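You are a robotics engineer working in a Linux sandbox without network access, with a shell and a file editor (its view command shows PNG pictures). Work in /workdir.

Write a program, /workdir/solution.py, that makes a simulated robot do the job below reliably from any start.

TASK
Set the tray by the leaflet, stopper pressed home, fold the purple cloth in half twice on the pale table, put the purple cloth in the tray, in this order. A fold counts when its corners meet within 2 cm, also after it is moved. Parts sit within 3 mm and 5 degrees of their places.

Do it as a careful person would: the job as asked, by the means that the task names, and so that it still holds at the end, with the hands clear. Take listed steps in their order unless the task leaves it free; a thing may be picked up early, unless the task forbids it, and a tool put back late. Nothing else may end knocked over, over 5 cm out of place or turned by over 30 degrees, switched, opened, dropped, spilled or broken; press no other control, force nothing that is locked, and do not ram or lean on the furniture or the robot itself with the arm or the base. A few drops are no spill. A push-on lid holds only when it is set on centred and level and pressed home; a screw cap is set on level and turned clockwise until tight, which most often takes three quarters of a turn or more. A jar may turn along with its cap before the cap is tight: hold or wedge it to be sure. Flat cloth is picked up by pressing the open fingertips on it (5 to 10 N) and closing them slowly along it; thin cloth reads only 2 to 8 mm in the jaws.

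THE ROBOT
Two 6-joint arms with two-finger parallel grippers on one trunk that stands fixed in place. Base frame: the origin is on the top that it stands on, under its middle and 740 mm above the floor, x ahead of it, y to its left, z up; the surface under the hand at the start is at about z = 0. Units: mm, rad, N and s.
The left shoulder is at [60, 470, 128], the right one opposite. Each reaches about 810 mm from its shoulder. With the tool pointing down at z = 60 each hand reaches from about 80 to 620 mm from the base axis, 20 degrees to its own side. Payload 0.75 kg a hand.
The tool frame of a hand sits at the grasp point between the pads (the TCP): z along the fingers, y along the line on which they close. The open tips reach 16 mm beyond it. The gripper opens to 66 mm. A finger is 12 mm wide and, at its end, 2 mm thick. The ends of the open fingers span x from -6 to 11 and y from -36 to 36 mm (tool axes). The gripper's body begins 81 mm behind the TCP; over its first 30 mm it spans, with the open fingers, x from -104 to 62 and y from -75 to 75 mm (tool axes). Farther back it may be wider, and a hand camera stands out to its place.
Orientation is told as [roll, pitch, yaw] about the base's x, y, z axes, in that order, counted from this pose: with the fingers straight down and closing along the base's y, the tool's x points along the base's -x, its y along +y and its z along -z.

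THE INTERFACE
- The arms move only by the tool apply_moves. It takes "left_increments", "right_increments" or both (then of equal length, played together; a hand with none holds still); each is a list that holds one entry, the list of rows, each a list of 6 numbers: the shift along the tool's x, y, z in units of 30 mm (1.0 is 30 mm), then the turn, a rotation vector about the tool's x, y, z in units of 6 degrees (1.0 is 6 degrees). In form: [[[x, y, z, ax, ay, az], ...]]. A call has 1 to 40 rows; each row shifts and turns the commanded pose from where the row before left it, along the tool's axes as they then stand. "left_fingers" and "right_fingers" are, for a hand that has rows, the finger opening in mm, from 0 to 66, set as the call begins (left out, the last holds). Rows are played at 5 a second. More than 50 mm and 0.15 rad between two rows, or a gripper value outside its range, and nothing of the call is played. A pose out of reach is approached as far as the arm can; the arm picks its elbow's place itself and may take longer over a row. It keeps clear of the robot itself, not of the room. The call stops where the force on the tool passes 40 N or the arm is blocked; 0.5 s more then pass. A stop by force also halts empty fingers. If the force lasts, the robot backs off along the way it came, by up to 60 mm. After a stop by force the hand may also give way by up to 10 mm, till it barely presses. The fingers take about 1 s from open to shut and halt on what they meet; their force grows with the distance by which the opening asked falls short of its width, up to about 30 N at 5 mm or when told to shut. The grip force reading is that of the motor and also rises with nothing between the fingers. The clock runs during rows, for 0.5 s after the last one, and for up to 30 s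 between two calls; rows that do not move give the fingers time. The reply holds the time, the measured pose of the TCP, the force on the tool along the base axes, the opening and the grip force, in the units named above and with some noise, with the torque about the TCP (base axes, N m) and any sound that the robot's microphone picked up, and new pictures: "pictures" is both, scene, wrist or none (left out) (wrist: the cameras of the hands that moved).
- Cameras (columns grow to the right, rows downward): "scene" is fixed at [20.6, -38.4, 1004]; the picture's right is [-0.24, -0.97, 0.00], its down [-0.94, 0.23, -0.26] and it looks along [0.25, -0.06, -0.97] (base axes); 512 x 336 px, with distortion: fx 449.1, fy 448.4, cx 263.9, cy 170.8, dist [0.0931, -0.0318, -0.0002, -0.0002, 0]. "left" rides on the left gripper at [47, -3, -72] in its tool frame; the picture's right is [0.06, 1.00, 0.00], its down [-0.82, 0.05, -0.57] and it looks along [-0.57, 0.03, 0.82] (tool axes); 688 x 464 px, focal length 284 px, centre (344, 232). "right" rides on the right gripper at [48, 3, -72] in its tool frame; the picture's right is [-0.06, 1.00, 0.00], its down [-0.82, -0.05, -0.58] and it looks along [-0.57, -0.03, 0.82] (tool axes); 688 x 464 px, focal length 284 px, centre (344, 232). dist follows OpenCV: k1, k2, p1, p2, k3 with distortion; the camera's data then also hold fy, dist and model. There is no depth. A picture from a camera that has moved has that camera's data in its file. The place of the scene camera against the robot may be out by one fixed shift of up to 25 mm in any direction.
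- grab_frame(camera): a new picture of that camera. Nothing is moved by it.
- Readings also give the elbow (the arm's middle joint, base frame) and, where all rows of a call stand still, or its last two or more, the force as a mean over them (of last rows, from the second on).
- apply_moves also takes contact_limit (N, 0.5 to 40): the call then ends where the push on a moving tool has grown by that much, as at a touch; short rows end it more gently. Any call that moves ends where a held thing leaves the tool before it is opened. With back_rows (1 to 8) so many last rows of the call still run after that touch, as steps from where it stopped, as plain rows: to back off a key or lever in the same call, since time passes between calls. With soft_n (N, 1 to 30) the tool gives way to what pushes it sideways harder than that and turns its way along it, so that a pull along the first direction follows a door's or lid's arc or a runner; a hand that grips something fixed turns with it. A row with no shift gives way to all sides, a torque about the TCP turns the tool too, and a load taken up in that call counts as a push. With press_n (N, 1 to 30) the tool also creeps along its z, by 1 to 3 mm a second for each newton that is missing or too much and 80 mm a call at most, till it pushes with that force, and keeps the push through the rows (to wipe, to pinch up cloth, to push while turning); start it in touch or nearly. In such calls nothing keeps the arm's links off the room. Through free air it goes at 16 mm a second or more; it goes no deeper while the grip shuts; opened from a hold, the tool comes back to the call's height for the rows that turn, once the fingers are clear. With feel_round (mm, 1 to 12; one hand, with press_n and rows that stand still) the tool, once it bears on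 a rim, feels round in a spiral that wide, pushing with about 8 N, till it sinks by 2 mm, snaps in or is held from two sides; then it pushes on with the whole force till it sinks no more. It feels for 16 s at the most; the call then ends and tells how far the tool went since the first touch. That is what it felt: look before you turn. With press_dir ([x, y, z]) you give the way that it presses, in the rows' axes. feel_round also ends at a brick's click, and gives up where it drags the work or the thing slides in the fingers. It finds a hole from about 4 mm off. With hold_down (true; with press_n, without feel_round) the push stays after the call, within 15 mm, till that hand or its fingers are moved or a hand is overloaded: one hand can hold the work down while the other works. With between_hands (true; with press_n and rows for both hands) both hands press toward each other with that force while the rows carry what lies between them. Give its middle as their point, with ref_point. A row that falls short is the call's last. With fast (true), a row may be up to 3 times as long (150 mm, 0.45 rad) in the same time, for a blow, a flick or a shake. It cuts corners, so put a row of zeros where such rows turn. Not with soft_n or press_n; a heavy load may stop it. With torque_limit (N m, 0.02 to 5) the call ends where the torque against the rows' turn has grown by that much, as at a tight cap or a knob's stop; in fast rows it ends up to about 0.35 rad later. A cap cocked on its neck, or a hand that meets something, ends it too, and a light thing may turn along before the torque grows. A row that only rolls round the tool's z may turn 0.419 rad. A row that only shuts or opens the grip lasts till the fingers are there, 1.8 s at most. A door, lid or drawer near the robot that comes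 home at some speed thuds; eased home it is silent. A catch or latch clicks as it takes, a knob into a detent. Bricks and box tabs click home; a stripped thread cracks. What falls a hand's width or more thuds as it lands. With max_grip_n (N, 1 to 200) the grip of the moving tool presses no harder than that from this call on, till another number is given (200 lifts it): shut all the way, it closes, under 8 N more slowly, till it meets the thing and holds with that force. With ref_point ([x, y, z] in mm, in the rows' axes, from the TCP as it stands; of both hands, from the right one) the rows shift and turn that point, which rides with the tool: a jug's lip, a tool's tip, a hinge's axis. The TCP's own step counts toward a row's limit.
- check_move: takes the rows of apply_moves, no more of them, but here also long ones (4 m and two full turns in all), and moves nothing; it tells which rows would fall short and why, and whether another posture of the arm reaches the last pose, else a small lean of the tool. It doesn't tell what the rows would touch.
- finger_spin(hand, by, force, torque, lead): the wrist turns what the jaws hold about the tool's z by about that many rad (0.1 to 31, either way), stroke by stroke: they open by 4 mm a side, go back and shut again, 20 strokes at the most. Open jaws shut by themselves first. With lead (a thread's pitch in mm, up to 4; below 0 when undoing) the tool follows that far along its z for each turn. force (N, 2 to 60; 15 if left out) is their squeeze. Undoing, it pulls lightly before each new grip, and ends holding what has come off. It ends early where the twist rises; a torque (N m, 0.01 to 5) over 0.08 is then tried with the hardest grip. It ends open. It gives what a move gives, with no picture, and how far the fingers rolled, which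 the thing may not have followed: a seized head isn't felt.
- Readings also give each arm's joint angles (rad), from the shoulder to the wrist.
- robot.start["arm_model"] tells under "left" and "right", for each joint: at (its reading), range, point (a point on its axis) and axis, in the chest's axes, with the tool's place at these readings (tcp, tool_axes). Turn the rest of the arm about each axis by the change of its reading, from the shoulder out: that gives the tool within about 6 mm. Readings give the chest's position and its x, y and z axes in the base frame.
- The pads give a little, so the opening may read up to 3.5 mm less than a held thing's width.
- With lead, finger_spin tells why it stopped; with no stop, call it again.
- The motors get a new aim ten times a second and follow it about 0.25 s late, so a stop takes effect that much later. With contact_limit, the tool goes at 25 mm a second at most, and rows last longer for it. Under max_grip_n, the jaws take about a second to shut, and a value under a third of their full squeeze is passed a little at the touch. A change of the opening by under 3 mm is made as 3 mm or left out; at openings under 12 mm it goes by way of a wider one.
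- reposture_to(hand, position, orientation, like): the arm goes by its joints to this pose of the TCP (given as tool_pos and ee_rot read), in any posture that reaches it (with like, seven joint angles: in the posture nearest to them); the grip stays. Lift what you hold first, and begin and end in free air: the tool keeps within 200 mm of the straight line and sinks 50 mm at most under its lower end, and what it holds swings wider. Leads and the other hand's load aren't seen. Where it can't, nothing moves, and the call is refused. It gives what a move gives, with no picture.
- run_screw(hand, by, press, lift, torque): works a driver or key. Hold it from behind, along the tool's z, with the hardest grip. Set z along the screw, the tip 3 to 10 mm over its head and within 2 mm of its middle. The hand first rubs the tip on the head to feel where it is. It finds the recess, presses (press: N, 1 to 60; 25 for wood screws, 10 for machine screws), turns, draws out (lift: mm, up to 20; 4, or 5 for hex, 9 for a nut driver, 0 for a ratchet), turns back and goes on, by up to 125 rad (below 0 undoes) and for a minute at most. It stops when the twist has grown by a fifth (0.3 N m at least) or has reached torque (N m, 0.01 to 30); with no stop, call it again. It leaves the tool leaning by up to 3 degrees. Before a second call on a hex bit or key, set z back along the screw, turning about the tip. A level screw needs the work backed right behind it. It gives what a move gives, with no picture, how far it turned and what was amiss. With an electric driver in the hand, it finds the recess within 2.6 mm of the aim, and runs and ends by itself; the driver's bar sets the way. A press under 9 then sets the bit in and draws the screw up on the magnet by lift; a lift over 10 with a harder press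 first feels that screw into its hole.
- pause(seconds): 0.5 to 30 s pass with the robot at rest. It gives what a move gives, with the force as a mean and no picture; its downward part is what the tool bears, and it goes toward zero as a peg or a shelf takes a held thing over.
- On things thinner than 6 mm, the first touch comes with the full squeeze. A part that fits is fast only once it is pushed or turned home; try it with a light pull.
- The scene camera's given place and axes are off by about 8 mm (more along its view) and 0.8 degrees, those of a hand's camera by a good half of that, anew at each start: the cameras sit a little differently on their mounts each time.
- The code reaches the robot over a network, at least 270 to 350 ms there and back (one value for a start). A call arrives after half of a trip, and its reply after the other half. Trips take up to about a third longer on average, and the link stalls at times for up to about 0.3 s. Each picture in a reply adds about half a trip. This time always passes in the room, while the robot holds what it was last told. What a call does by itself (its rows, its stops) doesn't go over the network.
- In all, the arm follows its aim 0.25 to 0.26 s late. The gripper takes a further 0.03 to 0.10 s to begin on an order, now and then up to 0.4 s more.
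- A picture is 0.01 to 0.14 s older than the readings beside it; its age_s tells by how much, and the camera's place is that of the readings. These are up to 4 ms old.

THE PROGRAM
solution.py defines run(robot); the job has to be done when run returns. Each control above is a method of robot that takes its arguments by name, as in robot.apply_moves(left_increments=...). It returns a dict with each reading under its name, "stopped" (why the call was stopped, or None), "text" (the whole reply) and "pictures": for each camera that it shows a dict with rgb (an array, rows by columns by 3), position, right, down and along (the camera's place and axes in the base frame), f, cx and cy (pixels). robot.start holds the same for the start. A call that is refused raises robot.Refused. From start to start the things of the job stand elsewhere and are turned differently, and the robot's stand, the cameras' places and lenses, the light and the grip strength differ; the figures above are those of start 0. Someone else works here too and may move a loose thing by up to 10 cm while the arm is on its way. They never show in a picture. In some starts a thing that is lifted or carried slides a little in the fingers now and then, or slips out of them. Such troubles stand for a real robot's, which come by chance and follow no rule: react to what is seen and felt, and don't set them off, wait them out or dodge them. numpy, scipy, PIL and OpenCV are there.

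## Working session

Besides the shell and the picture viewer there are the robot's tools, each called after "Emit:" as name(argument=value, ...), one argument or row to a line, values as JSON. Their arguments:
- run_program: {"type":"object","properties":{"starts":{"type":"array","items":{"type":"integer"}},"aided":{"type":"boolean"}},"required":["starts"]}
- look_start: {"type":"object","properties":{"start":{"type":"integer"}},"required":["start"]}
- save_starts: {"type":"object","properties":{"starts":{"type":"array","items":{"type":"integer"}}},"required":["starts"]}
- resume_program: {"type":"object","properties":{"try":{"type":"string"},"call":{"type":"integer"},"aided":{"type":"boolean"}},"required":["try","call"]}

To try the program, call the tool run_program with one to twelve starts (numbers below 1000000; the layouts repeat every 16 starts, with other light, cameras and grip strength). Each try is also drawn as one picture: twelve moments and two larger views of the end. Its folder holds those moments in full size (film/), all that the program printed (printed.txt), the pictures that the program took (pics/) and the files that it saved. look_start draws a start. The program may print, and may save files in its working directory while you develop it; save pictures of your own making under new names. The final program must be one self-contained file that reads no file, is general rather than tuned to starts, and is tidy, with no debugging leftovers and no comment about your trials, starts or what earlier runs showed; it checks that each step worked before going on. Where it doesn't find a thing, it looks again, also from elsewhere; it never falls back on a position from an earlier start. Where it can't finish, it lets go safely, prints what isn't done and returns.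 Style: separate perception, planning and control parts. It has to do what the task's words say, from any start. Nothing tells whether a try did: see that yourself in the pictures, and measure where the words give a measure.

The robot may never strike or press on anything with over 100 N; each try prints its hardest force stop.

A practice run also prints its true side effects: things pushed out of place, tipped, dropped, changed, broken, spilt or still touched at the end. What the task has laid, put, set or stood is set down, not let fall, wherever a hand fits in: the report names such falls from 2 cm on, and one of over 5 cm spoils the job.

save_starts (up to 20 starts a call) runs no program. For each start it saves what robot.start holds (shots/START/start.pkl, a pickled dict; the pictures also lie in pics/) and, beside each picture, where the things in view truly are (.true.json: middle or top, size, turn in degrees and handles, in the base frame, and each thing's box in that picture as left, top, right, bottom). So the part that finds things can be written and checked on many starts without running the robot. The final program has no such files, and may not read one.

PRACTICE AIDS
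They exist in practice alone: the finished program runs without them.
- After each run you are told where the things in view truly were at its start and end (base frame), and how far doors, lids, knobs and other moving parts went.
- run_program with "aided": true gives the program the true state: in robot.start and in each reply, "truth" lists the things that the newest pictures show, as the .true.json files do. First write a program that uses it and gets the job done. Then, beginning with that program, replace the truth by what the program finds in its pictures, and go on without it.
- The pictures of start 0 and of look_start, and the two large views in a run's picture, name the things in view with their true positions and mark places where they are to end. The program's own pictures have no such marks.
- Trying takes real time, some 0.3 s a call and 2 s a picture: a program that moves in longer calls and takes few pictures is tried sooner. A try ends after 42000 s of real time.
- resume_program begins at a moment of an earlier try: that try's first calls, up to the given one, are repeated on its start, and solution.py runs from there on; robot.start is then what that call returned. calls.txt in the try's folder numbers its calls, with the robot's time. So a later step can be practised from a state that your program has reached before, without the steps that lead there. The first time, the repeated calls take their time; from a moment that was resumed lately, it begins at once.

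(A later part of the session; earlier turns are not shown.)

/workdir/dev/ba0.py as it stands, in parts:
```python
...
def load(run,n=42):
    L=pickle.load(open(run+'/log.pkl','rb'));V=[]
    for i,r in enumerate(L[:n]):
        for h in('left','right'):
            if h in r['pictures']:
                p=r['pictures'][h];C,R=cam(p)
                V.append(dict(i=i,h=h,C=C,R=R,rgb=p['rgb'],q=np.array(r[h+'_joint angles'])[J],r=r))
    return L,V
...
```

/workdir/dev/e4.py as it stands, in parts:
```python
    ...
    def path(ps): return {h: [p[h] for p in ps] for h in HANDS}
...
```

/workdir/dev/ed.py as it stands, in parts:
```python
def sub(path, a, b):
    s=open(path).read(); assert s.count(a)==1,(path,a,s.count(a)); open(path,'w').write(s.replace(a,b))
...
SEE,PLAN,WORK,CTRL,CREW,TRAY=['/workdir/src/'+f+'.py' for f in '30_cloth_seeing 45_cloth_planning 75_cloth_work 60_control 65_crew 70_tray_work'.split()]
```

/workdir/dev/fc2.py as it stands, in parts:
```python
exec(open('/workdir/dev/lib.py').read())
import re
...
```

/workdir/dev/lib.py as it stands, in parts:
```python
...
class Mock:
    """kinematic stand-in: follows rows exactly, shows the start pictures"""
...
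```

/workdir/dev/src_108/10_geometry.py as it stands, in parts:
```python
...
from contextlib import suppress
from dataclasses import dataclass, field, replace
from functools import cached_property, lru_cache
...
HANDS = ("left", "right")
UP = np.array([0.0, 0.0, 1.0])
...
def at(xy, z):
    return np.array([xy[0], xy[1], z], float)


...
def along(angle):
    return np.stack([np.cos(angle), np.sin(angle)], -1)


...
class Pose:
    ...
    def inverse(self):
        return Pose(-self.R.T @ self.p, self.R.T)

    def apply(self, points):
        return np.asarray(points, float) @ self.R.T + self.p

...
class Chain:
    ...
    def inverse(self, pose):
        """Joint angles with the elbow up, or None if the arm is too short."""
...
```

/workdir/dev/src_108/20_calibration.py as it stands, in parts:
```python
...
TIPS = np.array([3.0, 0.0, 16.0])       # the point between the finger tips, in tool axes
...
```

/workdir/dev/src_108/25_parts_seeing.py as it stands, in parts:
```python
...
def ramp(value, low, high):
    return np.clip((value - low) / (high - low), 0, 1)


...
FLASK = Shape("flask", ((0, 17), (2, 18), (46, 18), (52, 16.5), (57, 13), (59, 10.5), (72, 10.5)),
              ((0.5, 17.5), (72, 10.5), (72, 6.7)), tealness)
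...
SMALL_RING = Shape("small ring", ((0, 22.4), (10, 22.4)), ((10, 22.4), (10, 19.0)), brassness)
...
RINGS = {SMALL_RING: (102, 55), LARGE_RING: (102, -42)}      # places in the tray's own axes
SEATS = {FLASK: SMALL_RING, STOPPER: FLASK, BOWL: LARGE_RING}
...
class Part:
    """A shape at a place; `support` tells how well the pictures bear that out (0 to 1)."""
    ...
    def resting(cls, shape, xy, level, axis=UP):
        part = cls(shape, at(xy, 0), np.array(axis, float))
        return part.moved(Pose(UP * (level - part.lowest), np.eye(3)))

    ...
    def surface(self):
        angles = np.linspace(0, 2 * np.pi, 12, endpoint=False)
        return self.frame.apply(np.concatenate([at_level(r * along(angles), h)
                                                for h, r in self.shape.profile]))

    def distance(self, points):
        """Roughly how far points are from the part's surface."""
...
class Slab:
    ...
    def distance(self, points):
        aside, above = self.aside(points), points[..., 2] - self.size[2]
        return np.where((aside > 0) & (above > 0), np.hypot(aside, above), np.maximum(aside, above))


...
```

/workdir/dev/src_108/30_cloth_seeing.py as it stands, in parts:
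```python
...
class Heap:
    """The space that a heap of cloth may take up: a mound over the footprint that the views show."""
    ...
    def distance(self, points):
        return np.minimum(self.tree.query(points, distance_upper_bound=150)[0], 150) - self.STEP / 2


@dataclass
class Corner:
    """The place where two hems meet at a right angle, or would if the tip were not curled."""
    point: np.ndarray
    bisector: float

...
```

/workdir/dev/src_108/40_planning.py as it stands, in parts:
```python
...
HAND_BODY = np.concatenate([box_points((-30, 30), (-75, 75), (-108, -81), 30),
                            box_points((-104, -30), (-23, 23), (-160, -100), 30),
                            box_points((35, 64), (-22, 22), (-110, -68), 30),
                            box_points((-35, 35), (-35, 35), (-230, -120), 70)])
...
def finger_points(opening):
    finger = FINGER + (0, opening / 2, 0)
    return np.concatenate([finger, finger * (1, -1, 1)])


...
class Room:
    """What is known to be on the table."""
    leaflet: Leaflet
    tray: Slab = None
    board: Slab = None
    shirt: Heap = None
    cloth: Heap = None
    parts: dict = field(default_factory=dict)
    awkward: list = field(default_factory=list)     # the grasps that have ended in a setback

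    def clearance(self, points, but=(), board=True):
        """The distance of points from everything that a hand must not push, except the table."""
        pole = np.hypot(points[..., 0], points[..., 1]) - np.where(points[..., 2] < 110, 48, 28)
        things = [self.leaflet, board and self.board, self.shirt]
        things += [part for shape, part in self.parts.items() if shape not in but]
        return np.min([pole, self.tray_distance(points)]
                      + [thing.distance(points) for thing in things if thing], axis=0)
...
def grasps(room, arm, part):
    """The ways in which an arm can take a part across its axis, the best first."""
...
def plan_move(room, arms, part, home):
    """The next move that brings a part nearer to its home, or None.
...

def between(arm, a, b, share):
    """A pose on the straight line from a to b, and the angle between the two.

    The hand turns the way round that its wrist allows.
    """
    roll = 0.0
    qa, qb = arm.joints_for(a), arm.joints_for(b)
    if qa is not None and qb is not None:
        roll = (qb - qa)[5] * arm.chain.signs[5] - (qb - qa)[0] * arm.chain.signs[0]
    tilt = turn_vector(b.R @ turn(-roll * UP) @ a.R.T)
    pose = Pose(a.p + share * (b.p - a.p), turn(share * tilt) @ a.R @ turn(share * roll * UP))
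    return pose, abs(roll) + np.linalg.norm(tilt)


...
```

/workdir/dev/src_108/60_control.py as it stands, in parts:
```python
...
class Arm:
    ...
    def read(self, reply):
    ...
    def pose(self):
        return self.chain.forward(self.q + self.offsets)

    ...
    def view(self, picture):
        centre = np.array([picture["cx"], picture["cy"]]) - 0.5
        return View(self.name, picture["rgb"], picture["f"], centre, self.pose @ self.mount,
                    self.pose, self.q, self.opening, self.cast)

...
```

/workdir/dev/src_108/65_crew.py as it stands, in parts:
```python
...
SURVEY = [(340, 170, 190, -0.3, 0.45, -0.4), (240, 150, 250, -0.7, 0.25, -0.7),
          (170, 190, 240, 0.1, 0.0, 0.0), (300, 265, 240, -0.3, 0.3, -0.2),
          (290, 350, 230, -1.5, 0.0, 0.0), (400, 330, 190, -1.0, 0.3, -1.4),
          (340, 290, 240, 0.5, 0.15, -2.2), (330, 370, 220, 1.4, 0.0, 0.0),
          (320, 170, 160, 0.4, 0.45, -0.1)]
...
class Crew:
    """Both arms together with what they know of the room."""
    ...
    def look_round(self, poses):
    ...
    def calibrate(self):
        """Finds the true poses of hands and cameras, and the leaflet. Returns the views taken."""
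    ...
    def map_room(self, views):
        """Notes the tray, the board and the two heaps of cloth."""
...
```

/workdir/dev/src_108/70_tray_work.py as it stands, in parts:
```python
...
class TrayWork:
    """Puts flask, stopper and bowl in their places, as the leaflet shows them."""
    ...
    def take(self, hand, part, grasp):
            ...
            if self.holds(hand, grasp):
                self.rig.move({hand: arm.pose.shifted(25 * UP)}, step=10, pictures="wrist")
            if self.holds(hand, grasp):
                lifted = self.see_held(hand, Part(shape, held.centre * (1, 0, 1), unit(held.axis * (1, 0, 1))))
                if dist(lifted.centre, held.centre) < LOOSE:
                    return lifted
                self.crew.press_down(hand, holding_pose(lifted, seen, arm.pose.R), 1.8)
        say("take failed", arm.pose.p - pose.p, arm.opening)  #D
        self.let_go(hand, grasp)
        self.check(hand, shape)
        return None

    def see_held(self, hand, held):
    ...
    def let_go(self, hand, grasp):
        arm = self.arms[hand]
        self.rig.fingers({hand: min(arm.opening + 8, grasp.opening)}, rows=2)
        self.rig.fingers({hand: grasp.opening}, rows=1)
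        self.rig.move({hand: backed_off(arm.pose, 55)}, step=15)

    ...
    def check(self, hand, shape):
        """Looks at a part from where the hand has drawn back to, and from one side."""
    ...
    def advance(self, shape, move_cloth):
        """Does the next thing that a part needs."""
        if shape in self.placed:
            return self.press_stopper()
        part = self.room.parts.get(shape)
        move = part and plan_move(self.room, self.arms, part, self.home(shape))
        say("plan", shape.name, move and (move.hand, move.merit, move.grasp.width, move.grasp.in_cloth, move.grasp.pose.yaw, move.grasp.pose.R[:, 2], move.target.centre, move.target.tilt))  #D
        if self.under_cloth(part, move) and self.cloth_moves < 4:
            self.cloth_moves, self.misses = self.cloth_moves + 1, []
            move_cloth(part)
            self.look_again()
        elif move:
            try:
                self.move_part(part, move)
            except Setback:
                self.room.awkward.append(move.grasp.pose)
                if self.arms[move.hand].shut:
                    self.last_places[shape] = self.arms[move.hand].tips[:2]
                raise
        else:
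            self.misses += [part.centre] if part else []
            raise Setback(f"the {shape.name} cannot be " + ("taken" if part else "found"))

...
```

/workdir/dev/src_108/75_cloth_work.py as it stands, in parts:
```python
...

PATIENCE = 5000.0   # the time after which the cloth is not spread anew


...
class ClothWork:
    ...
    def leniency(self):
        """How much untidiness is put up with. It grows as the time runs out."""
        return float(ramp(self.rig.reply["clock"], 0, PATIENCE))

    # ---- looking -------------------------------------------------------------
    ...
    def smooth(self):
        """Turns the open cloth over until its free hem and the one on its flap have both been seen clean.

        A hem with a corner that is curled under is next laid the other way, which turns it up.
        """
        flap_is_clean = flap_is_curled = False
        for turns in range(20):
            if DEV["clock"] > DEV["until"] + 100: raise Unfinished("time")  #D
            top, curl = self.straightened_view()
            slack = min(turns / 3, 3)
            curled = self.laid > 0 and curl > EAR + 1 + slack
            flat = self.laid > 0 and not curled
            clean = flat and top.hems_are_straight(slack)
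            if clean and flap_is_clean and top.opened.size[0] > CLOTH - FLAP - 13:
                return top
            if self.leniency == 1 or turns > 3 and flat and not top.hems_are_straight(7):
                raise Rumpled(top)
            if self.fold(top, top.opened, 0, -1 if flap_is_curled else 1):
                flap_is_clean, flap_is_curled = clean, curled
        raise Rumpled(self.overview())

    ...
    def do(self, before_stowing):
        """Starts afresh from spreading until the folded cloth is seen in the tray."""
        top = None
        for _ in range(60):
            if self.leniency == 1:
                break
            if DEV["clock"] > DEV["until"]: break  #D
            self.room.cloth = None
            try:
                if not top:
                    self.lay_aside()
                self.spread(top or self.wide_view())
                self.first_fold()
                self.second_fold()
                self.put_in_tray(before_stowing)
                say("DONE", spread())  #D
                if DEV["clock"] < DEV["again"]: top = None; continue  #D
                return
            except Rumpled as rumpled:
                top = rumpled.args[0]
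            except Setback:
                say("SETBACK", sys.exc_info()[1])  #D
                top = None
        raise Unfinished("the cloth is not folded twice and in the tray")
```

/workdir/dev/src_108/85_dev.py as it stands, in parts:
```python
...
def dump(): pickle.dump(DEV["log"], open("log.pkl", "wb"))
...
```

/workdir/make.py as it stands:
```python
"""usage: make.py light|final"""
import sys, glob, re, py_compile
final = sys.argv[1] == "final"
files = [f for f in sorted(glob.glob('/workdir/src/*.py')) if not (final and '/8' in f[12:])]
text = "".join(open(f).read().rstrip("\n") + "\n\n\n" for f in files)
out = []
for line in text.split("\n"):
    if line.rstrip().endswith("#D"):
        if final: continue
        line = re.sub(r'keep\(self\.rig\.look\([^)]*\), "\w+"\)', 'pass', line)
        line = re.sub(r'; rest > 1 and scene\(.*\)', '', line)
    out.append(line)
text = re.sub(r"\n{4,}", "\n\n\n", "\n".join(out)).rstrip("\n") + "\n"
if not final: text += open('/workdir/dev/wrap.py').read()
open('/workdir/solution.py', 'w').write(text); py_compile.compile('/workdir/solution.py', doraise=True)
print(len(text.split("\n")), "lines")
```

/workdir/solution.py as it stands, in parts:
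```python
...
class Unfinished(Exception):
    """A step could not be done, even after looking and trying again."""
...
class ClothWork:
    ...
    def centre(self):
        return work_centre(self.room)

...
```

```bash
cd /workdir && python3 - <<'EOF'
from PIL import Image
import glob,json
P='runs/108_start213/pics/'
fs=['011_left','012_left','016_left','018_left','019_left','026_left','039_left','040_left','042_left']
W=Image.new('RGB',(688*3*2//3,464*3*2//3))
for i,f in enumerate(fs):
    W.paste(Image.open(P+f+'.png').resize((458,309)),((i%3)*458,(i//3)*309)); print(f,json.load(open(P+f+'.json'))['position'])
W.save('/tmp/m213.png')
for k in range(16):
    T={}
    for c in ("scene","left","right"):
        for t in json.load(open(f'shots/{k}/pics/000_{c}.true.json'))["things"]: T[t["name"]]=t
    print(k,[ (n[:6],[round(x) for x in T[n]['centre']],round(T[n].get('tilt',-1)),round(T[n].get('yaw',0))) for n in ('teal flask','dipping bowl') if n in T])
EOF
cat dev/lib.py; sed -n 1,110p src/60_control.py; sed -n 14,45p runs/108_start213/calls.txt | tr '\n' ';'
```

```text
011_left [324.1, 291.9, 292.8]
012_left [250.2, 121.0, 205.1]
016_left [277.6, 304.0, 175.0]
018_left [189.5, 317.3, 175.7]
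019_left [236.9, 332.5, 163.4]
026_left [237.1, 340.4, 128.6]
039_left [367.3, 361.1, 246.5]
040_left [304.3, 247.4, 318.7]
042_left [320.0, 296.1, 293.4]
0 [('teal f', [435, 15, 36], 0, 173), ('dippin', [394, 180, 25], 12, 92)]
1 [('teal f', [449, 25, 36], 0, 4), ('dippin', [330, 74, 21], 0, -16)]
2 [('teal f', [424, -4, 36], 0, 23), ('dippin', [205, 243, 29], 0, -119)]
3 [('teal f', [365, 183, 44], 0, 147), ('dippin', [443, 32, 21], 0, 80)]
4 [('teal f', [297, 60, 36], 0, -54), ('dippin', [127, 196, 26], 15, 51)]
5 [('teal f', [234, 309, 18], 90, -9), ('dippin', [447, -65, 21], 0, -150)]
6 [('teal f', [332, 104, 36], 0, 133), ('dippin', [150, 269, 25], 12, 61)]
7 [('teal f', [334, 143, 36], 0, 156), ('dippin', [170, 300, 29], 0, 126)]
8 [('teal f', [454, -149, 36], 0, -117), ('dippin', [176, 245, 21], 0, 144)]
9 [('teal f', [441, 89, 36], 0, -48), ('dippin', [367, 196, 21], 0, 93)]
10 [('teal f', [387, 315, 44], 0, -94), ('dippin', [319, 86, 21], 0, -27)]
11 [('teal f', [430, 79, 36], 0, -140), ('dippin', [225, 319, 29], 0, -139)]
12 [('teal f', [387, 21, 36], 0, 102), ('dippin', [246, 214, 29], 0, 7)]
13 [('teal f', [389, -100, 36], 0, -127), ('dippin', [417, 54, 21], 0, -152)]
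14 [('teal f', [415, 35, 36], 0, -99), ('dippin', [291, 94, 21], 0, -151)]
15 [('teal f', [472, -31, 17], 91, 67), ('dippin', [206, 246, 29], 0, -36)]
import glob, pickle, sys
exec("".join(open(f).read() for f in sorted(glob.glob('/workdir/src/[0-8]*.py'))))
def load_views(run):
    out = []
    for d in pickle.load(open(f'/workdir/runs/{run}/views.pkl', 'rb')):
        v = View(d['hand'], cv2.imread(f"/workdir/runs/{run}/{d['name']}.png")[:, :, ::-1].copy(), d['f'], d['centre'], Pose(*d['camera']), Pose(*d['tool']), d['q'], d['opening'], d.get('cast', (0., 0.)))
        v.name, v.truth, v.clock = d['name'], d['truth'], d['clock']; out.append(v)
    return out
def circle3(c, r, z, n=40): return np.array([[c[0] + r * np.cos(a), c[1] + r * np.sin(a), z] for a in np.linspace(0, 6.283, n)])
def rect3(t, z, key='centre'):
    a = np.radians(t['yaw']); u, w = along(a) * t['size'][0] / 2, along(a + np.pi / 2) * t['size'][1] / 2; c = np.array(t[key][:2])
    return np.array([at(c + i * u + j * w, z) for i, j in ((1, 1), (1, -1), (-1, -1), (-1, 1), (1, 1))])
def draw(v, curves, S=2, gamma=0.8, colour=(0, 255, 0)):
    im = (255 * (cv2.resize(v.rgb[:, :, ::-1], None, fx=S, fy=S, interpolation=cv2.INTER_CUBIC) / 255.) ** gamma).astype(np.uint8)
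    for c in curves:
        p = (v.project(c) + .5) * S - .5
        if len(p) == 1: cv2.circle(im, tuple(np.round(p[0]).astype(int)), 2, colour, -1)
        else: cv2.polylines(im, [np.round(p * 16).astype(np.int32)], False, colour, 1, cv2.LINE_AA, 4)
    return im
def recal(run):
    """views of a run, with poses from a fresh calibration on its survey"""
    st = pickle.load(open("/workdir/shots/0/start.pkl", "rb")); arms = {h: Arm(h, st) for h in HANDS}; vs = load_views(run); f = f"/workdir/runs/{run}/recal.pkl"
    if not os.path.exists(f):
        sv = [v for v in vs if "survey" in v.name]
        cal = Calibration(sv, {h: a.chain for h, a in arms.items()}, {h: [v.tool.inverse() @ v.camera for v in sv if v.hand == h][0] for h in HANDS}); cal.solve()
        pickle.dump(({h: (cal.result(h)[0], cal.result(h)[1].p, cal.result(h)[1].R) for h in HANDS}, cal.points), open(f, "wb"))
    c, pts = pickle.load(open(f, "rb"))
    for v in vs: v.tool = arms[v.hand].chain.forward(v.q + c[v.hand][0]); v.camera = v.tool @ Pose(*c[v.hand][1:])
    return vs, pts
def crop(v, P, half=45, S=5, curves=(), gamma=0.8):
    im = np.pad(draw(v, curves, S, gamma), ((half * S,) * 2, (half * S,) * 2, (0, 0))); c = np.clip(v.project(P), 0, (687, 463)).astype(int) * S
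    return im[c[1]:c[1] + 2 * half * S, c[0]:c[0] + 2 * half * S]
def sheet(ims, cols, name="v/a.png"):
    ims = list(ims) + [0 * ims[0]] * (-len(ims) % cols); cv2.imwrite("/workdir/" + name, np.vstack([np.hstack(ims[i:i + cols]) for i in range(0, len(ims), cols)]))
class Mock:
    """kinematic stand-in: follows rows exactly, shows the start pictures"""
    class Refused(Exception): pass
    def __init__(s, k=0):
        s.start = pickle.load(open(f"/workdir/shots/{k}/start.pkl", "rb")); s.arms = {h: Arm(h, s.start) for h in HANDS}; s.state = dict(s.start, text="", stopped=None)
        s.cmd = {h: a.chain.forward(a.command) for h, a in s.arms.items()}; s.rows = 0
    def apply_moves(s, **kw):
        for h, a in s.arms.items():
            for r in kw.get(h + "_increments", [[]])[0]:
                r = np.array(r); assert np.linalg.norm(r[:3]) * 30 <= 50 and np.linalg.norm(r[3:]) * np.radians(6) <= .15
                s.cmd[h] = s.cmd[h] @ Pose(r[:3] * 30, turn(r[3:] * np.radians(6))); s.rows += 1
                q = a.chain.inverse(s.cmd[h]); sag, fr = a.lag(q); a.q = np.clip(a.q, q - sag - fr, q - sag + fr)
            p = a.chain.forward(a.q); s.state[h + "_tool_pos"] = p.p; s.state[h + "_ee_rot"] = Rotation.from_matrix(p.R @ TOOL_DOWN).as_euler("xyz")
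            s.state[h + "_joint angles"] = np.insert(a.q, 2, 0); s.state[h + "_opening"] = max(2.4, kw.get(h + "_fingers", s.state[h + "_opening"]))
        return dict(s.state)
    def grab_frame(s, camera): return dict(s.state)
    def pause(s, seconds): return dict(s.state)
# =============================================================================
# Control: the two arms
# =============================================================================

class Arm:
    """One arm: its calibration, its latest readings and the pose it is commanded to."""

    def __init__(self, name, start):
        self.name = name
        self.chain = Chain(start["arm_model"][name], np.array(start["chest position"]))
        self.offsets = np.zeros(6)
        self.cast = (0.0, 0.0)
        self.read(start)
        picture = start["pictures"][name]
        axes = Rotation.from_matrix(np.c_[picture["right"], picture["down"], picture["along"]])
        self.nominal_mount = self.pose.inverse() @ Pose(np.array(picture["position"], float),
                                                        axes.as_matrix())
        self.mount = self.nominal_mount
        self.drag = np.zeros(6)
        self.command = self.command_for(self.q, self.drag)
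        self.shut = False

    def read(self, reply):
        axes = Rotation.from_euler("xyz", reply[self.name + "_ee_rot"]).as_matrix() @ TOOL_DOWN
        q = self.chain.inverse(Pose(np.array(reply[self.name + "_tool_pos"], float), axes))
        told = np.array(reply[self.name + "_joint angles"])[Chain.JOINTS]
        self.q = q if q is not None and np.abs(q - told).max() < 0.02 else told
        self.opening = reply[self.name + "_opening"]
        self.grip = reply[self.name + "_finger_force"]  #D
        self.force = np.array(reply.get(self.name + "_mean force",
                                        reply[self.name + "_wrist_force"]))

    @property
    def pose(self):
        return self.chain.forward(self.q + self.offsets)

    @property
    def tips(self):
        return self.pose.apply(TIPS)

    def joints_for(self, pose):
        q = self.chain.inverse(pose)
        return None if q is None else q - self.offsets

    def margin(self, pose):
        """How far a pose is from the arm's limits, and from reaching out of the mapped space, in rad."""
        q = self.joints_for(pose)
        if q is None:
            return -1.0
        elbow = self.chain.links(q)[2][2] - self.chain.shoulder
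        outside = elbow[1] * np.sign(self.chain.shoulder[1])
        widest = np.abs(pose.apply(HAND_BODY)[:, 1]).max() - abs(self.chain.shoulder[1])
        return min(self.chain.margin(q), min(70 - outside, elbow[0] + 170, 190 - widest) / 300)

    def bearing(self, point):
        """The heading from the shoulder to a point."""
        return heading(np.asarray(point)[:2] - self.chain.shoulder[:2])

    def lag(self, q):
        """How far the joints trail their command: by the arm's weight, and by friction."""
        _, axes, points = self.chain.links(q)
        outward = np.cross(axes[1], UP)
        upper, fore = (points[2] - points[1]) @ outward, (points[4] - points[2]) @ outward
        load = (2.2 * upper + 1.3 * fore) / 1000
        return (np.array([0, -22 * load, -0.02 * fore, 0, 0, 0]) / 1000,
                np.array([2.3, 8.7 + 11 * abs(load), 7.5, 2.5, 3.3, 3.5]) / 1000)

    def command_for(self, q, drag):
        sag, friction = self.lag(q)
        return q + sag + drag * friction

    def commands_for(self, poses):
        """Joint commands along a path, each leading by the friction that it has to overcome."""
        commands, drag, last = [], self.drag.copy(), self.q.copy()
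        for pose in poses:
            q = self.joints_for(pose)
            if q is None or self.chain.margin(q) < 0.0 or self.margin(pose) < -0.05:
                raise Setback(f"the {self.name} hand cannot reach {np.round(pose.p)}")
            moves = np.abs(q - last) > 0.0007
            drag[moves], last[moves] = np.sign(q - last)[moves], q[moves]
            commands.append(self.command_for(q, drag))
        return commands

    def rows_for(self, commands):
        rows, last = [], self.chain.forward(self.command)
        for command in commands:
            pose = self.chain.forward(command)
            step = last.inverse() @ pose
            rows.append([*map(float, step.p / 30), *map(float, turn_vector(step.R) / np.radians(6))])
            last = pose
        return rows

    def rebase(self, before, played):
        """After a free move, works out from the readings where in its dead band each joint is."""
        if played:
            change = played[-1] - played[max(len(played) - 3, 0)] if len(played) > 2 else 0 * before
            moved = self.q - before
            sag, friction = self.lag(self.q)
            lag = (played[-1] - self.q - sag) / friction
            sliding = (np.abs(moved) > np.where(lag * moved > 0, 0.0015, 0.004)) & (change * moved >= 0)
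            self.drag = np.where(sliding, np.sign(moved), np.clip(lag, -1, 1))
        else:
            self.drag = np.zeros(6)
        self.command = self.command_for(self.q, self.drag)

    def view(self, picture):
        centre = np.array([picture["cx"], picture["cy"]]) - 0.5
        return View(self.name, picture["rgb"], picture["f"], centre, self.pose @ self.mount,
                    self.pose, self.q, self.opening, self.cast)

14 75.2 s apply_moves;15 77.5 s apply_moves;16 79.0 s apply_moves;17 80.7 s apply_moves;18 82.4 s apply_moves;19 85.2 s apply_moves;20 86.8 s apply_moves;21 90.3 s apply_moves;22 93.2 s apply_moves;23 96.2 s apply_moves;24 99.5 s apply_moves;25 102.2 s apply_moves;26 106.2 s apply_moves;27 108.9 s apply_moves;28 113.4 s apply_moves;29 116.8 s apply_moves;30 120.4 s apply_moves;31 152.4 s apply_moves;32 157.3 s apply_moves;33 160.3 s apply_moves;34 163.0 s apply_moves;35 166.3 s apply_moves;36 169.0 s apply_moves;37 173.1 s apply_moves;38 175.8 s apply_moves;39 180.2 s apply_moves;40 183.5 s apply_moves;41 187.2 s apply_moves;42 191.1 s apply_moves;43 195.0 s apply_moves;44 200.1 s apply_moves;45 202.6 s apply_moves;
```

View /tmp/m213.png

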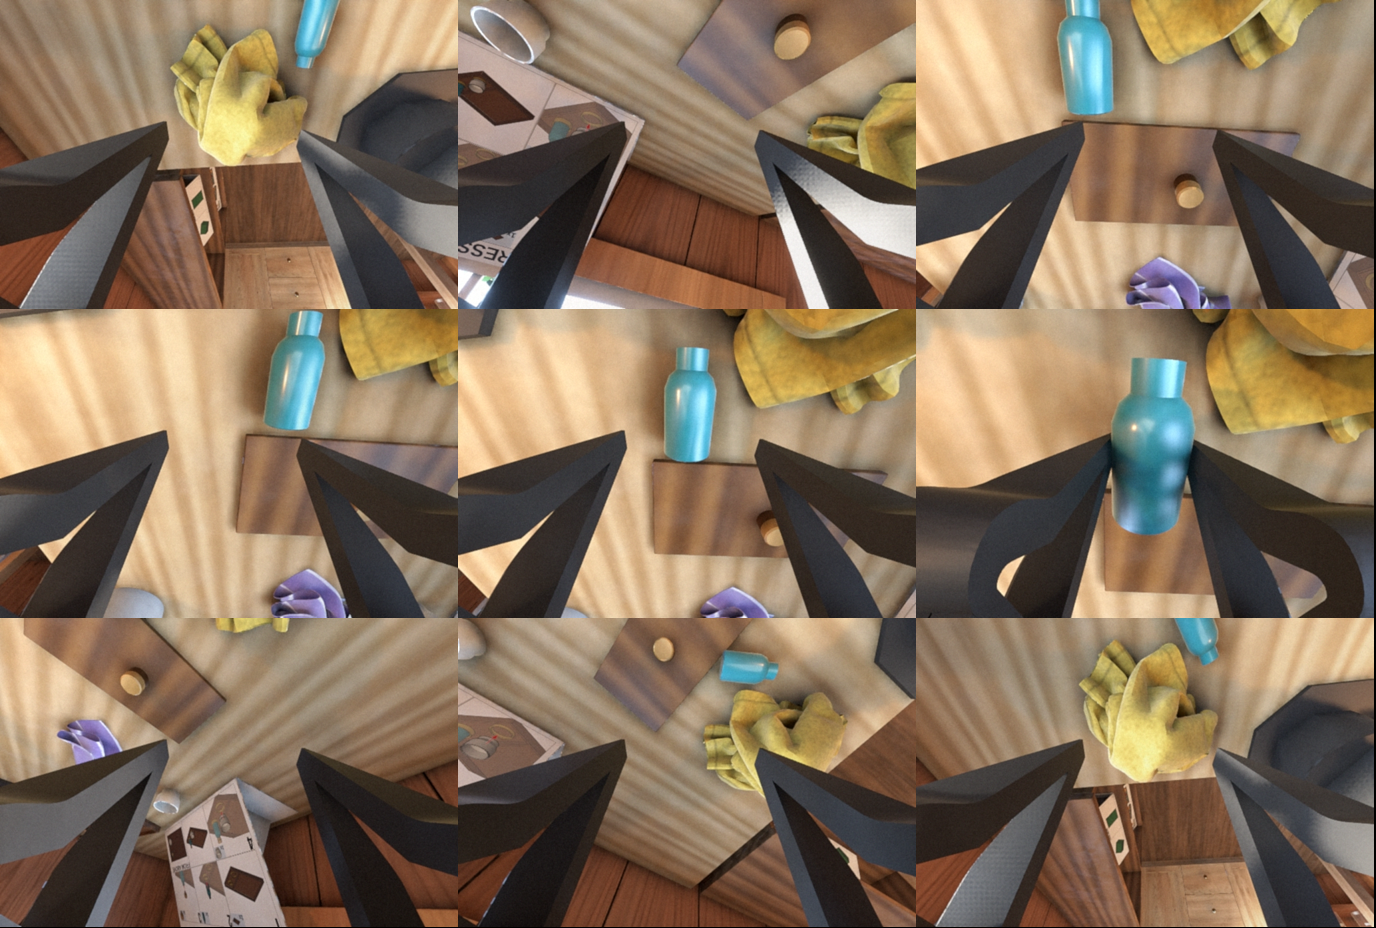

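```bash
cd /workdir && cat > dev/rp.py <<'EOF'
exec(open('/workdir/dev/lib.py').read())
import json
os.chdir('/tmp')
def keep(v, tag=""): return v
def save_cal(*a): pass
DEV['echo'] = 1
def picture(run, n, hand):
    P = f'/workdir/runs/{run}/pics/{n:03d}_{hand}'
    d = json.load(open(P + '.json')); d['rgb'] = cv2.imread(P + '.png')[:, :, ::-1].copy(); return d
def view_of(crew, run, n, hand):
    d = picture(run, n, hand); a = crew.arms[hand]
    cam = Pose(np.array(d['position'], float), Rotation.from_matrix(np.c_[d['right'], d['down'], d['along']]).as_matrix())
    q = a.q; a.q = a.chain.inverse(cam @ a.nominal_mount.inverse()); v = a.view(d); a.q = q; return v
def pairs(run):
    fs = set(os.path.basename(f)[:-5] for f in glob.glob(f'/workdir/runs/{run}/pics/*.json'))
    return sorted(int(f[:-5]) for f in fs if f.endswith('_left') and f[:-5] + '_right' in fs and int(f[:-5]) > 0)
def replay(run, k):
    crew = Crew(Mock(k)); ns = iter(pairs(run))
    crew.look_round = lambda poses: [view_of(crew, run, n, h) for n in itertools.islice(ns, len(poses)) for h in HANDS]
    return crew, crew.calibrate()
EOF
cat > dev/r213.py <<'EOF'
exec(open('/workdir/dev/rp.py').read())
crew, views = replay('108_start213', 5)
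views = crew.look_round(SURVEY); crew.map_room(views); w = TrayWork(crew, views)
pickle.dump((crew.room, {h: (a.offsets, a.mount) for h, a in crew.arms.items()}), open('/tmp/r213.pkl', 'wb'))
part = crew.room.parts[FLASK]
print(part.centre, part.axis, part.support, [len(grasps(crew.room, a, part)) for a in crew.arms.values()])
print('shirt gap', crew.room.shirt.distance(part.surface()).min(), 'board', crew.room.board.distance(part.surface()).min())
EOF
time python3 dev/r213.py; sed -n 110,245p src/60_control.py
```

```text
cal True Leaflet(foot=np.float64(530.0), slant=np.float64(0.02000000000000024)) 265 [0.8 2.8]
found flask [264 288 18.3] tilt 92 sup 0.75
found stopper [308 183 19.9] tilt 2 sup 0.70
found bowl [448 -68 21.1] tilt 0 sup 0.65
[263.9 288.1  18.3] [-0.5  0.9 -0. ] 0.7516843988618905 [0, 0]
shirt gap 1.8175528050709362 board 0.43636441568412465

    def corrected(self, view):
        """An earlier view with its poses and colours by the present calibration."""
        tool = self.chain.forward(view.q + self.offsets)
        return replace(view, tool=tool, camera=tool @ self.mount, cast=self.cast)


class Rig:
    """Moves the arms along paths of true tool poses and takes their pictures."""

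    MAX_ROWS = 40

    def __init__(self, robot):
        self.robot = robot
        self.arms = {hand: Arm(hand, robot.start) for hand in HANDS}
        self.reply = robot.start
        self.sounds = []

    def _sample(self, paths, step):
        """Cuts the hands' paths into rows that are played together."""
        poses = {hand: [] for hand in paths}
        last = {hand: self.arms[hand].pose for hand in paths}
        for k in range(max(map(len, paths.values()))):
            goals = {hand: path[min(k, len(path) - 1)] for hand, path in paths.items()}
            count = int(np.ceil(max(
                max(dist(last[hand].p, goal.p) / step,
                    between(self.arms[hand], last[hand], goal, 1)[1] / 0.125, 0.1)
                for hand, goal in goals.items())))
            for hand, goal in goals.items():
                poses[hand] += [between(self.arms[hand], last[hand], goal, (i + 1) / count)[0]
                                for i in range(count)]
            last = goals
        return poses

    def _keep_apart(self, poses):
        """Refuses rows that would bring the hands together."""
        count = len(next(iter(poses.values())))
        tracks = [[arm.pose] + poses.get(hand, [arm.pose] * count) for hand, arm in self.arms.items()]
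        gaps = [cdist(left.apply(HAND_BODY), right.apply(HAND_BODY)).min() for left, right in zip(*tracks)]
        if min(gaps) < min(12, gaps[0] - 4):
            raise Setback("the hands would meet")

    def _within_row_limits(self, commands):
        """Splits the rows that the allowance for friction has made too long."""
        result = {hand: [self.arms[hand].command] for hand in commands}
        for row in zip(*commands.values()):
            parts = 1
            for hand, command in zip(commands, row):
                chain = self.arms[hand].chain
                step = chain.forward(result[hand][-1]).inverse() @ chain.forward(command)
                size = max(np.linalg.norm(step.p) / 48, np.linalg.norm(turn_vector(step.R)) / 0.145)
                parts = max(parts, int(np.ceil(size)))
            for hand, command in zip(commands, row):
                result[hand] += list(np.linspace(result[hand][-1], command, parts + 1)[1:])
        return {hand: list_[1:] for hand, list_ in result.items()}

    def _send(self, rows, fingers=None, **options):
        for hand in rows:
            options[hand + "_increments"] = [rows[hand]]
            if fingers and hand in fingers:
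                options[hand + "_fingers"] = float(fingers[hand])
                self.arms[hand].shut = fingers[hand] == 0
        try:
            self.reply = self.robot.apply_moves(**options)
        except self.robot.Refused as refusal:
            raise Setback(f"a move was refused: {refusal}") from refusal
        for arm in self.arms.values():
            arm.read(self.reply)
        self.sounds += [line for line in self.reply["text"].splitlines() if "heard" in line]
        return self.reply["stopped"] or ("out of reach" if "out of reach" in self.reply["text"]
                                         else None)

    def _back_up(self, starts, poses):
        """Goes back some rows along paths on which an arm has been blocked."""
        ways = {}
        for hand, path in poses.items():
            here, path = self.arms[hand].pose.apply(HAND_BODY), [starts[hand]] + path
            row = np.argmin([np.abs(pose.apply(HAND_BODY) - here).max() for pose in path])
            ways[hand] = path[row::-1][:12]
        self.move(ways, touching=True, parting=True)

    def move(self, paths, step=35.0, rest=1, touching=False, fingers=None, parting=False, **options):
        """Plays a path (a pose or a list of poses) per hand.

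        A move that is meant to touch returns why it stopped, if it did; any other must not stop.
        """
        paths = {hand: path if isinstance(path, list) else [path] for hand, path in paths.items()}
        starts, poses = {hand: self.arms[hand].pose for hand in paths}, self._sample(paths, step)
        if not parting:
            self._keep_apart(poses)
        commands = {hand: self.arms[hand].commands_for(poses[hand]) for hand in poses}
        commands = {hand: list_ + list_[-1:] * rest
                    for hand, list_ in self._within_row_limits(commands).items()}
        for first in range(0, len(next(iter(commands.values()))), self.MAX_ROWS):
            part = {hand: list_[first:first + self.MAX_ROWS] for hand, list_ in commands.items()}
            before = {hand: self.arms[hand].q for hand in part}
            stop = self._send({hand: self.arms[hand].rows_for(part[hand]) for hand in part},
                              fingers, **options)
            for hand in part:
                arm = self.arms[hand]
                arm.command = part[hand][-1]
                if stop or not touching:
                    arm.rebase(before[hand], None if stop else part[hand][:len(part[hand]) - rest])
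            if stop and not touching:
                if "blocked" in stop:
                    self._back_up(starts, poses)
                raise Setback(f"a move was cut short: {stop}")
            if stop:
                return stop
        return None

    def settle(self, goals, tolerance=0.8, tries=4):
        """Nudges the hands until they are where they should be."""
        for _ in range(tries):
            off = {hand: goal for hand, goal in goals.items()
                   if dist(self.arms[hand].pose.p, goal.p) > tolerance}
            if not off:
                return
            self.move(off)

    def fingers(self, openings, rows=3, **options):
        return self._send({hand: [[0.0] * 6] * rows for hand in openings}, openings, **options)

    def press(self, hand, force, rows=15):
        """Pushes along the fingers with a force, for a few seconds."""
        self._send({hand: [[0.0] * 6] * rows}, press_n=force)
        self.arms[hand].rebase(None, None)

    def picture(self, hand):
        """The view that came with the last reply."""
        return self.arms[hand].view(self.reply["pictures"][hand])

    def look(self, hand):
        return self.arms[hand].view(self.robot.grab_frame(camera=hand)["pictures"][hand])


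real	0m11.037s
user	0m12.209s
sys	0m0.520s
```

View /workdir/runs/108_start211/film.png

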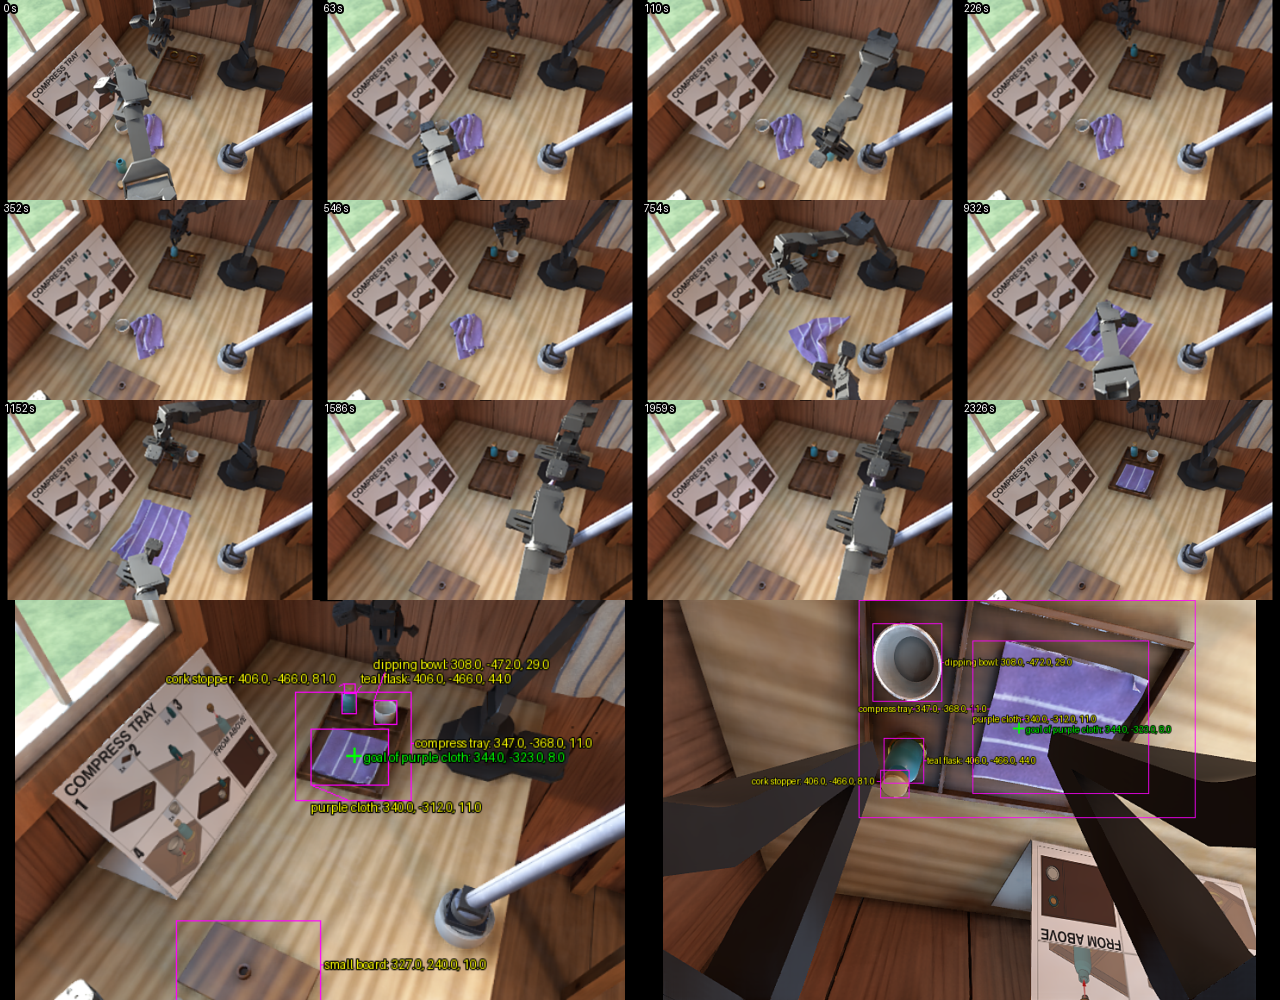

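```bash
cd /workdir && sed -n 1,30p src/10_geometry.py | grep -n "import" ; python3 - <<'EOF'
exec(open('/workdir/dev/ed.py').read())
G='/workdir/src/10_geometry.py'; P='/workdir/src/40_planning.py'
sub(G, "from dataclasses import", "from copy import copy\nfrom dataclasses import")
sub(SEE, """150) - self.STEP / 2
""", """150) - self.STEP / 2

    def dented(self, place, radius):
        \"\"\"The heap as it is once it has given way round a place.\"\"\"
        heap, points = copy(self), self.tree.data
        heap.tree = cKDTree(points[np.linalg.norm(points[:, :2] - place[:2], axis=1) > radius])
        return heap
""")
sub(P, """def between(arm, a, b, share):""", """def gentlest_move(room, arms, part, home):
    \"\"\"The next move for a part, or None. The fingers brush the shirt only as far as they have to.\"\"\"
    hemmed_in = part.support > 0.5 and room.shirt.distance(part.centre) < 60
    rooms = [room] + [replace(room, shirt=room.shirt.dented(part.centre, radius))
                      for radius in (45, 60, 80, 110) if hemmed_in]
    return next(filter(None, (plan_move(each, arms, part, home) for each in rooms)), None)


def between(arm, a, b, share):""")
sub(TRAY, "move = part and plan_move(", "move = part and gentlest_move(")
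sub(TRAY, """        self.let_go(hand, grasp)
        self.check(hand, shape)
        return None
""", """        self.room.awkward.append(grasp.pose)
        self.let_go(hand, grasp)
        self.check(hand, shape)
        return None
""")
sub(P, "# the grasps that have ended in a setback", "# the grasps that have not worked")
sub(WORK, "PATIENCE = 5000.0   # the time after which the cloth is not spread anew\n",
 "PATIENCE = 5000.0       # the time over which the checks of a fold grow more lenient\nTIME_LIMIT = 9000.0     # the time after which the cloth is not spread anew\n")
sub(WORK, """It grows as the time runs out.\"\"\"
        return float(ramp(self.rig.reply["clock"], 0, PATIENCE))
""", """It grows as the time goes by.\"\"\"
        return float(ramp(self.rig.reply["clock"], 0, PATIENCE))

    @property
    def out_of_time(self):
        return self.rig.reply["clock"] > TIME_LIMIT
""")
sub(WORK, "if self.leniency == 1 or turns", "if self.out_of_time or turns")
sub(WORK, "if self.leniency == 1:", "if self.out_of_time:")
EOF
cat > dev/r213b.py <<'EOF'
exec(open('/workdir/dev/rp.py').read())
crew = Crew(Mock(5)); crew.room, cal = pickle.load(open('/tmp/r213.pkl', 'rb')); room = crew.room
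for h, a in crew.arms.items(): a.offsets, a.mount = cal[h]
home = Part(FLASK, room.parts[SMALL_RING].foot + FLASK.height / 2 * UP)
real = room.parts[FLASK]
cases = [real] + [replace(Part.resting(FLASK, np.array(xy, float), 0, at(along(np.radians(a)), 0)), support=.7) for xy, a in (((300, 275), 0), ((340, 275), 160), ((245, 340), 90), ((235, 370), 10))]
for part in cases:
    room.parts[FLASK] = part; t0 = time.time(); m = gentlest_move(room, crew.arms, part, home)
    if not m: print(part.centre, 'none', time.time() - t0); continue
    f = m.grasp.pose.apply(finger_points(m.grasp.opening))
    print(part.centre, m.hand, 'merit %.1f' % m.merit, 'w', m.grasp.width, m.grasp.opening, 'z', m.grasp.pose.R[:, 2], 'tips', m.grasp.pose.apply(TIPS), 'tip gap %.1f finger gap %.1f body gap %.1f' % (room.shirt.distance(f[np.argsort(f[:, 2])[:8]]).min(), room.shirt.distance(f).min(), room.shirt.distance(m.grasp.pose.apply(HAND_BODY)).min()), m.target.centre, '%.1f' % m.target.tilt, 't %.1f' % (time.time() - t0))
e = Heap.__new__(Heap); e.tree = cKDTree(np.zeros((0, 3))); print(e.distance(real.centre), room.shirt.dented(real.centre, 900).distance(real.surface()).min())
EOF
time python3 dev/r213b.py; for s in 210 212 214 209; do stat -c '%y %n' runs/108_start$s/calls.txt runs/108_start$s/pics/001_left.png; done
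```

```text
10:import itertools
11:from contextlib import suppress
12:from dataclasses import dataclass, field, replace
13:from functools import cached_property, lru_cache
15:import cv2
16:import numpy as np
17:from scipy import ndimage
18:from scipy.spatial import cKDTree
19:from scipy.spatial.distance import cdist
20:from scipy.spatial.transform import Rotation
1970-01-01 00:00:00.000000000 +0000 runs/108_start210/calls.txt
1970-01-01 00:00:00.000000000 +0000 runs/108_start210/pics/001_left.png
1970-01-01 00:00:00.000000000 +0000 runs/108_start212/calls.txt
1970-01-01 00:00:00.000000000 +0000 runs/108_start212/pics/001_left.png
1970-01-01 00:00:00.000000000 +0000 runs/108_start214/calls.txt
1970-01-01 00:00:00.000000000 +0000 runs/108_start214/pics/001_left.png
1970-01-01 00:00:00.000000000 +0000 runs/108_start209/calls.txt
1970-01-01 00:00:00.000000000 +0000 runs/108_start209/pics/001_left.png
Traceback (most recent call last):
  File "/workdir/dev/r213b.py", line 4, in <module>
    home = Part(FLASK, room.parts[SMALL_RING].foot + FLASK.height / 2 * UP)
                       ~~~~~~~~~~^^^^^^^^^^^^
KeyError: Shape(name='small ring', profile=((0, 22.4), (10, 22.4)), circles=((10, 22.4), (10, 19.0)), likeness=<function brassness at 0x7fb8c7963b00>, side_tilts=(1.5707963267948966,))

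real	0m0.366s
user	0m0.471s
sys	0m0.051s
```

```bash
cd /workdir && python3 - <<'EOF'
s=open('dev/r213b.py').read()
s=s.replace("home = Part(", "N = {s.name: s for s in [*SEATS, *RINGS]}; room.parts = {N[s.name]: replace(p, shape=N[s.name]) for s, p in room.parts.items()}\nhome = Part(",1)
open('dev/r213b.py','w').write(s)
EOF
time python3 dev/r213b.py; grep -n "gentlest_move\|out_of_time\|awkward" src/*; grep -n "DEV = \|until" src/85_dev.py src/86_common.py dev/wrap.py; cat dev/wrap.py
```

```text
[263.9 288.1  18.3] left merit -7.9 w 21.0 28.0 z [ 0.1 -0.1 -1. ] tips [250.5 314.1  12.3] tip gap 1.1 finger gap 1.0 body gap 16.3 [130. -40.  36.] 0.0 t 18.9
[300. 275.  18.] left merit -4.8 w 36.0 43.0 z [ 0.3  0.  -1. ] tips [299.4 275.   10.4] tip gap -1.8 finger gap -1.8 body gap 33.1 [ 130.  -100.    17.7] 1.6 t 31.7
[340.  275.   17.7] left merit -6.0 w 36.0 43.0 z [-0.1  0.1 -1. ] tips [342.8 274.   17.7] tip gap -1.7 finger gap -2.5 body gap 18.8 [ 130.  -100.    17.7] 1.6 t 30.3
[245. 340.  18.] left merit -4.2 w 36.0 43.0 z [ 0.   0.1 -1. ] tips [245.  338.2  10.1] tip gap -0.1 finger gap -0.7 body gap 17.4 [ 130.  -100.    17.7] 1.6 t 31.5
[235.  370.   17.7] left merit -4.3 w 36.0 56.0 z [ 0.8  0.1 -0.6] tips [238.2 370.6  12.8] tip gap 0.0 finger gap 0.0 body gap 77.4 [ 130.  -100.    17.7] 1.6 t 31.1
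146.0 146.0
src/40_planning.py:50:    awkward: list = field(default_factory=list)     # the grasps that have not worked
src/40_planning.py:149:                risk += sum(dist(backed_off(pose, 80).p, backed_off(other, 80).p) < 15 for other in room.awkward)
src/40_planning.py:237:def gentlest_move(room, arms, part, home):
src/70_tray_work.py:126:        self.room.awkward.append(grasp.pose)
src/70_tray_work.py:302:        move = part and gentlest_move(self.room, self.arms, part, self.home(shape))
src/70_tray_work.py:312:                self.room.awkward.append(move.grasp.pose)
src/75_cloth_work.py:46:    def out_of_time(self):
src/75_cloth_work.py:435:            if self.out_of_time or turns > 3 and flat and not top.hems_are_straight(7):
src/75_cloth_work.py:611:            if self.out_of_time:
src/85_dev.py:2:DEV = dict(until=2200, again=0, n=0, views=[], log=[])
_run = run
def run(robot):
    import traceback
    try: _run(robot)
    except Exception as e:
        open("trace.txt", "w").write(traceback.format_exc()); print("EXC", repr(e), [f.name + ":" + str(f.lineno) for f in traceback.extract_tb(e.__traceback__)][2:])
real	2m23.958s
user	2m24.039s
sys	0m0.044s
```

```bash
cd /workdir && python3 make.py light && cat >> solution.py <<'EOF'
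_adv = TrayWork.advance
def adv(self, shape, mc):
    p = self.room.parts.get(FLASK)
    if DEV["clock"] > 270 or p and p.centre[1] < 150: raise Unfinished("short test over")
    return _adv(self, shape, mc)
TrayWork.advance = adv
DEV["echo"] = 1
EOF
grep -n "class Unfinished\|class Setback" solution.py
```

```text
3265 lines
28:class Unfinished(Exception):
32:class Setback(Unfinished):
```

Emit:
resume_program(
  try="108_start213",
  call=21,
)

```text
start 213: the program ran to its end; ended at 91 s after 0 calls; force stops 0; side effects: none; picture: runs/109_start213/film.png
truly, at the start (base frame, mm): compress tray middle [355.0, -409.0, 11.0], turned -110.0 degrees; teal flask middle [234.0, 309.0, 18.0], turned -9.0 degrees; dipping bowl middle [447.0, -65.0, 21.0], turned -150.0 degrees; cork stopper middle [305.0, 186.0, 21.0], turned -99.0 degrees; purple cloth middle [298.0, -55.0, 18.0], its own corners [[336.0, -20.0, 2.0], [343.0, -150.0, 1.0], [275.0, 8.0, 34.0], [270.0, 65.0, 4.0]], 24% lying open; pale table top [335.0, -110.0, 0.0], turned -90.0 degrees; tray top [370.0, -367.0, 8.0], turned -110.0 degrees; small board middle [296.0, 187.0, 10.0], turned -99.0 degrees; leaflet middle [620.0, -110.0, 133.0], turned -90.0 degrees; yellow t-shirt middle [323.0, 395.0, 34.0], its own corners (two of the hem, then the upper outer ends) [[262.0, 393.0, 2.0], [320.0, 398.0, 1.0], [357.0, 302.0, 1.0], [280.0, 466.0, 1.0]], the middle of its top edge [407.0, 381.0, 2.0], 19% lying open
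truly, at the end (base frame, mm): compress tray middle [355.0, -409.0, 11.0], turned -110.0 degrees; teal flask middle [262.0, 290.0, 17.0], turned -149.0 degrees; dipping bowl middle [447.0, -65.0, 21.0], turned -150.0 degrees; cork stopper middle [305.0, 185.0, 21.0], turned -99.0 degrees; purple cloth middle [298.0, -55.0, 18.0], its own corners [[336.0, -20.0, 2.0], [343.0, -150.0, 1.0], [275.0, 8.0, 34.0], [270.0, 65.0, 4.0]], 24% lying open; pale table top [335.0, -110.0, 0.0], turned -90.0 degrees; tray top [370.0, -367.0, 8.0], turned -110.0 degrees; yellow t-shirt middle [323.0, 395.0, 34.0], its own corners (two of the hem, then the upper outer ends) [[262.0, 393.0, 2.0], [320.0, 398.0, 1.0], [357.0, 302.0, 1.0], [280.0, 466.0, 1.0]], the middle of its top edge [407.0, 381.0, 2.0], 19% lying open; small board middle [296.0, 186.0, 10.0], turned -99.0 degrees
EXC KeyError('left') ['__init__:2017', '__init__:1875', '__init__:1765']
```

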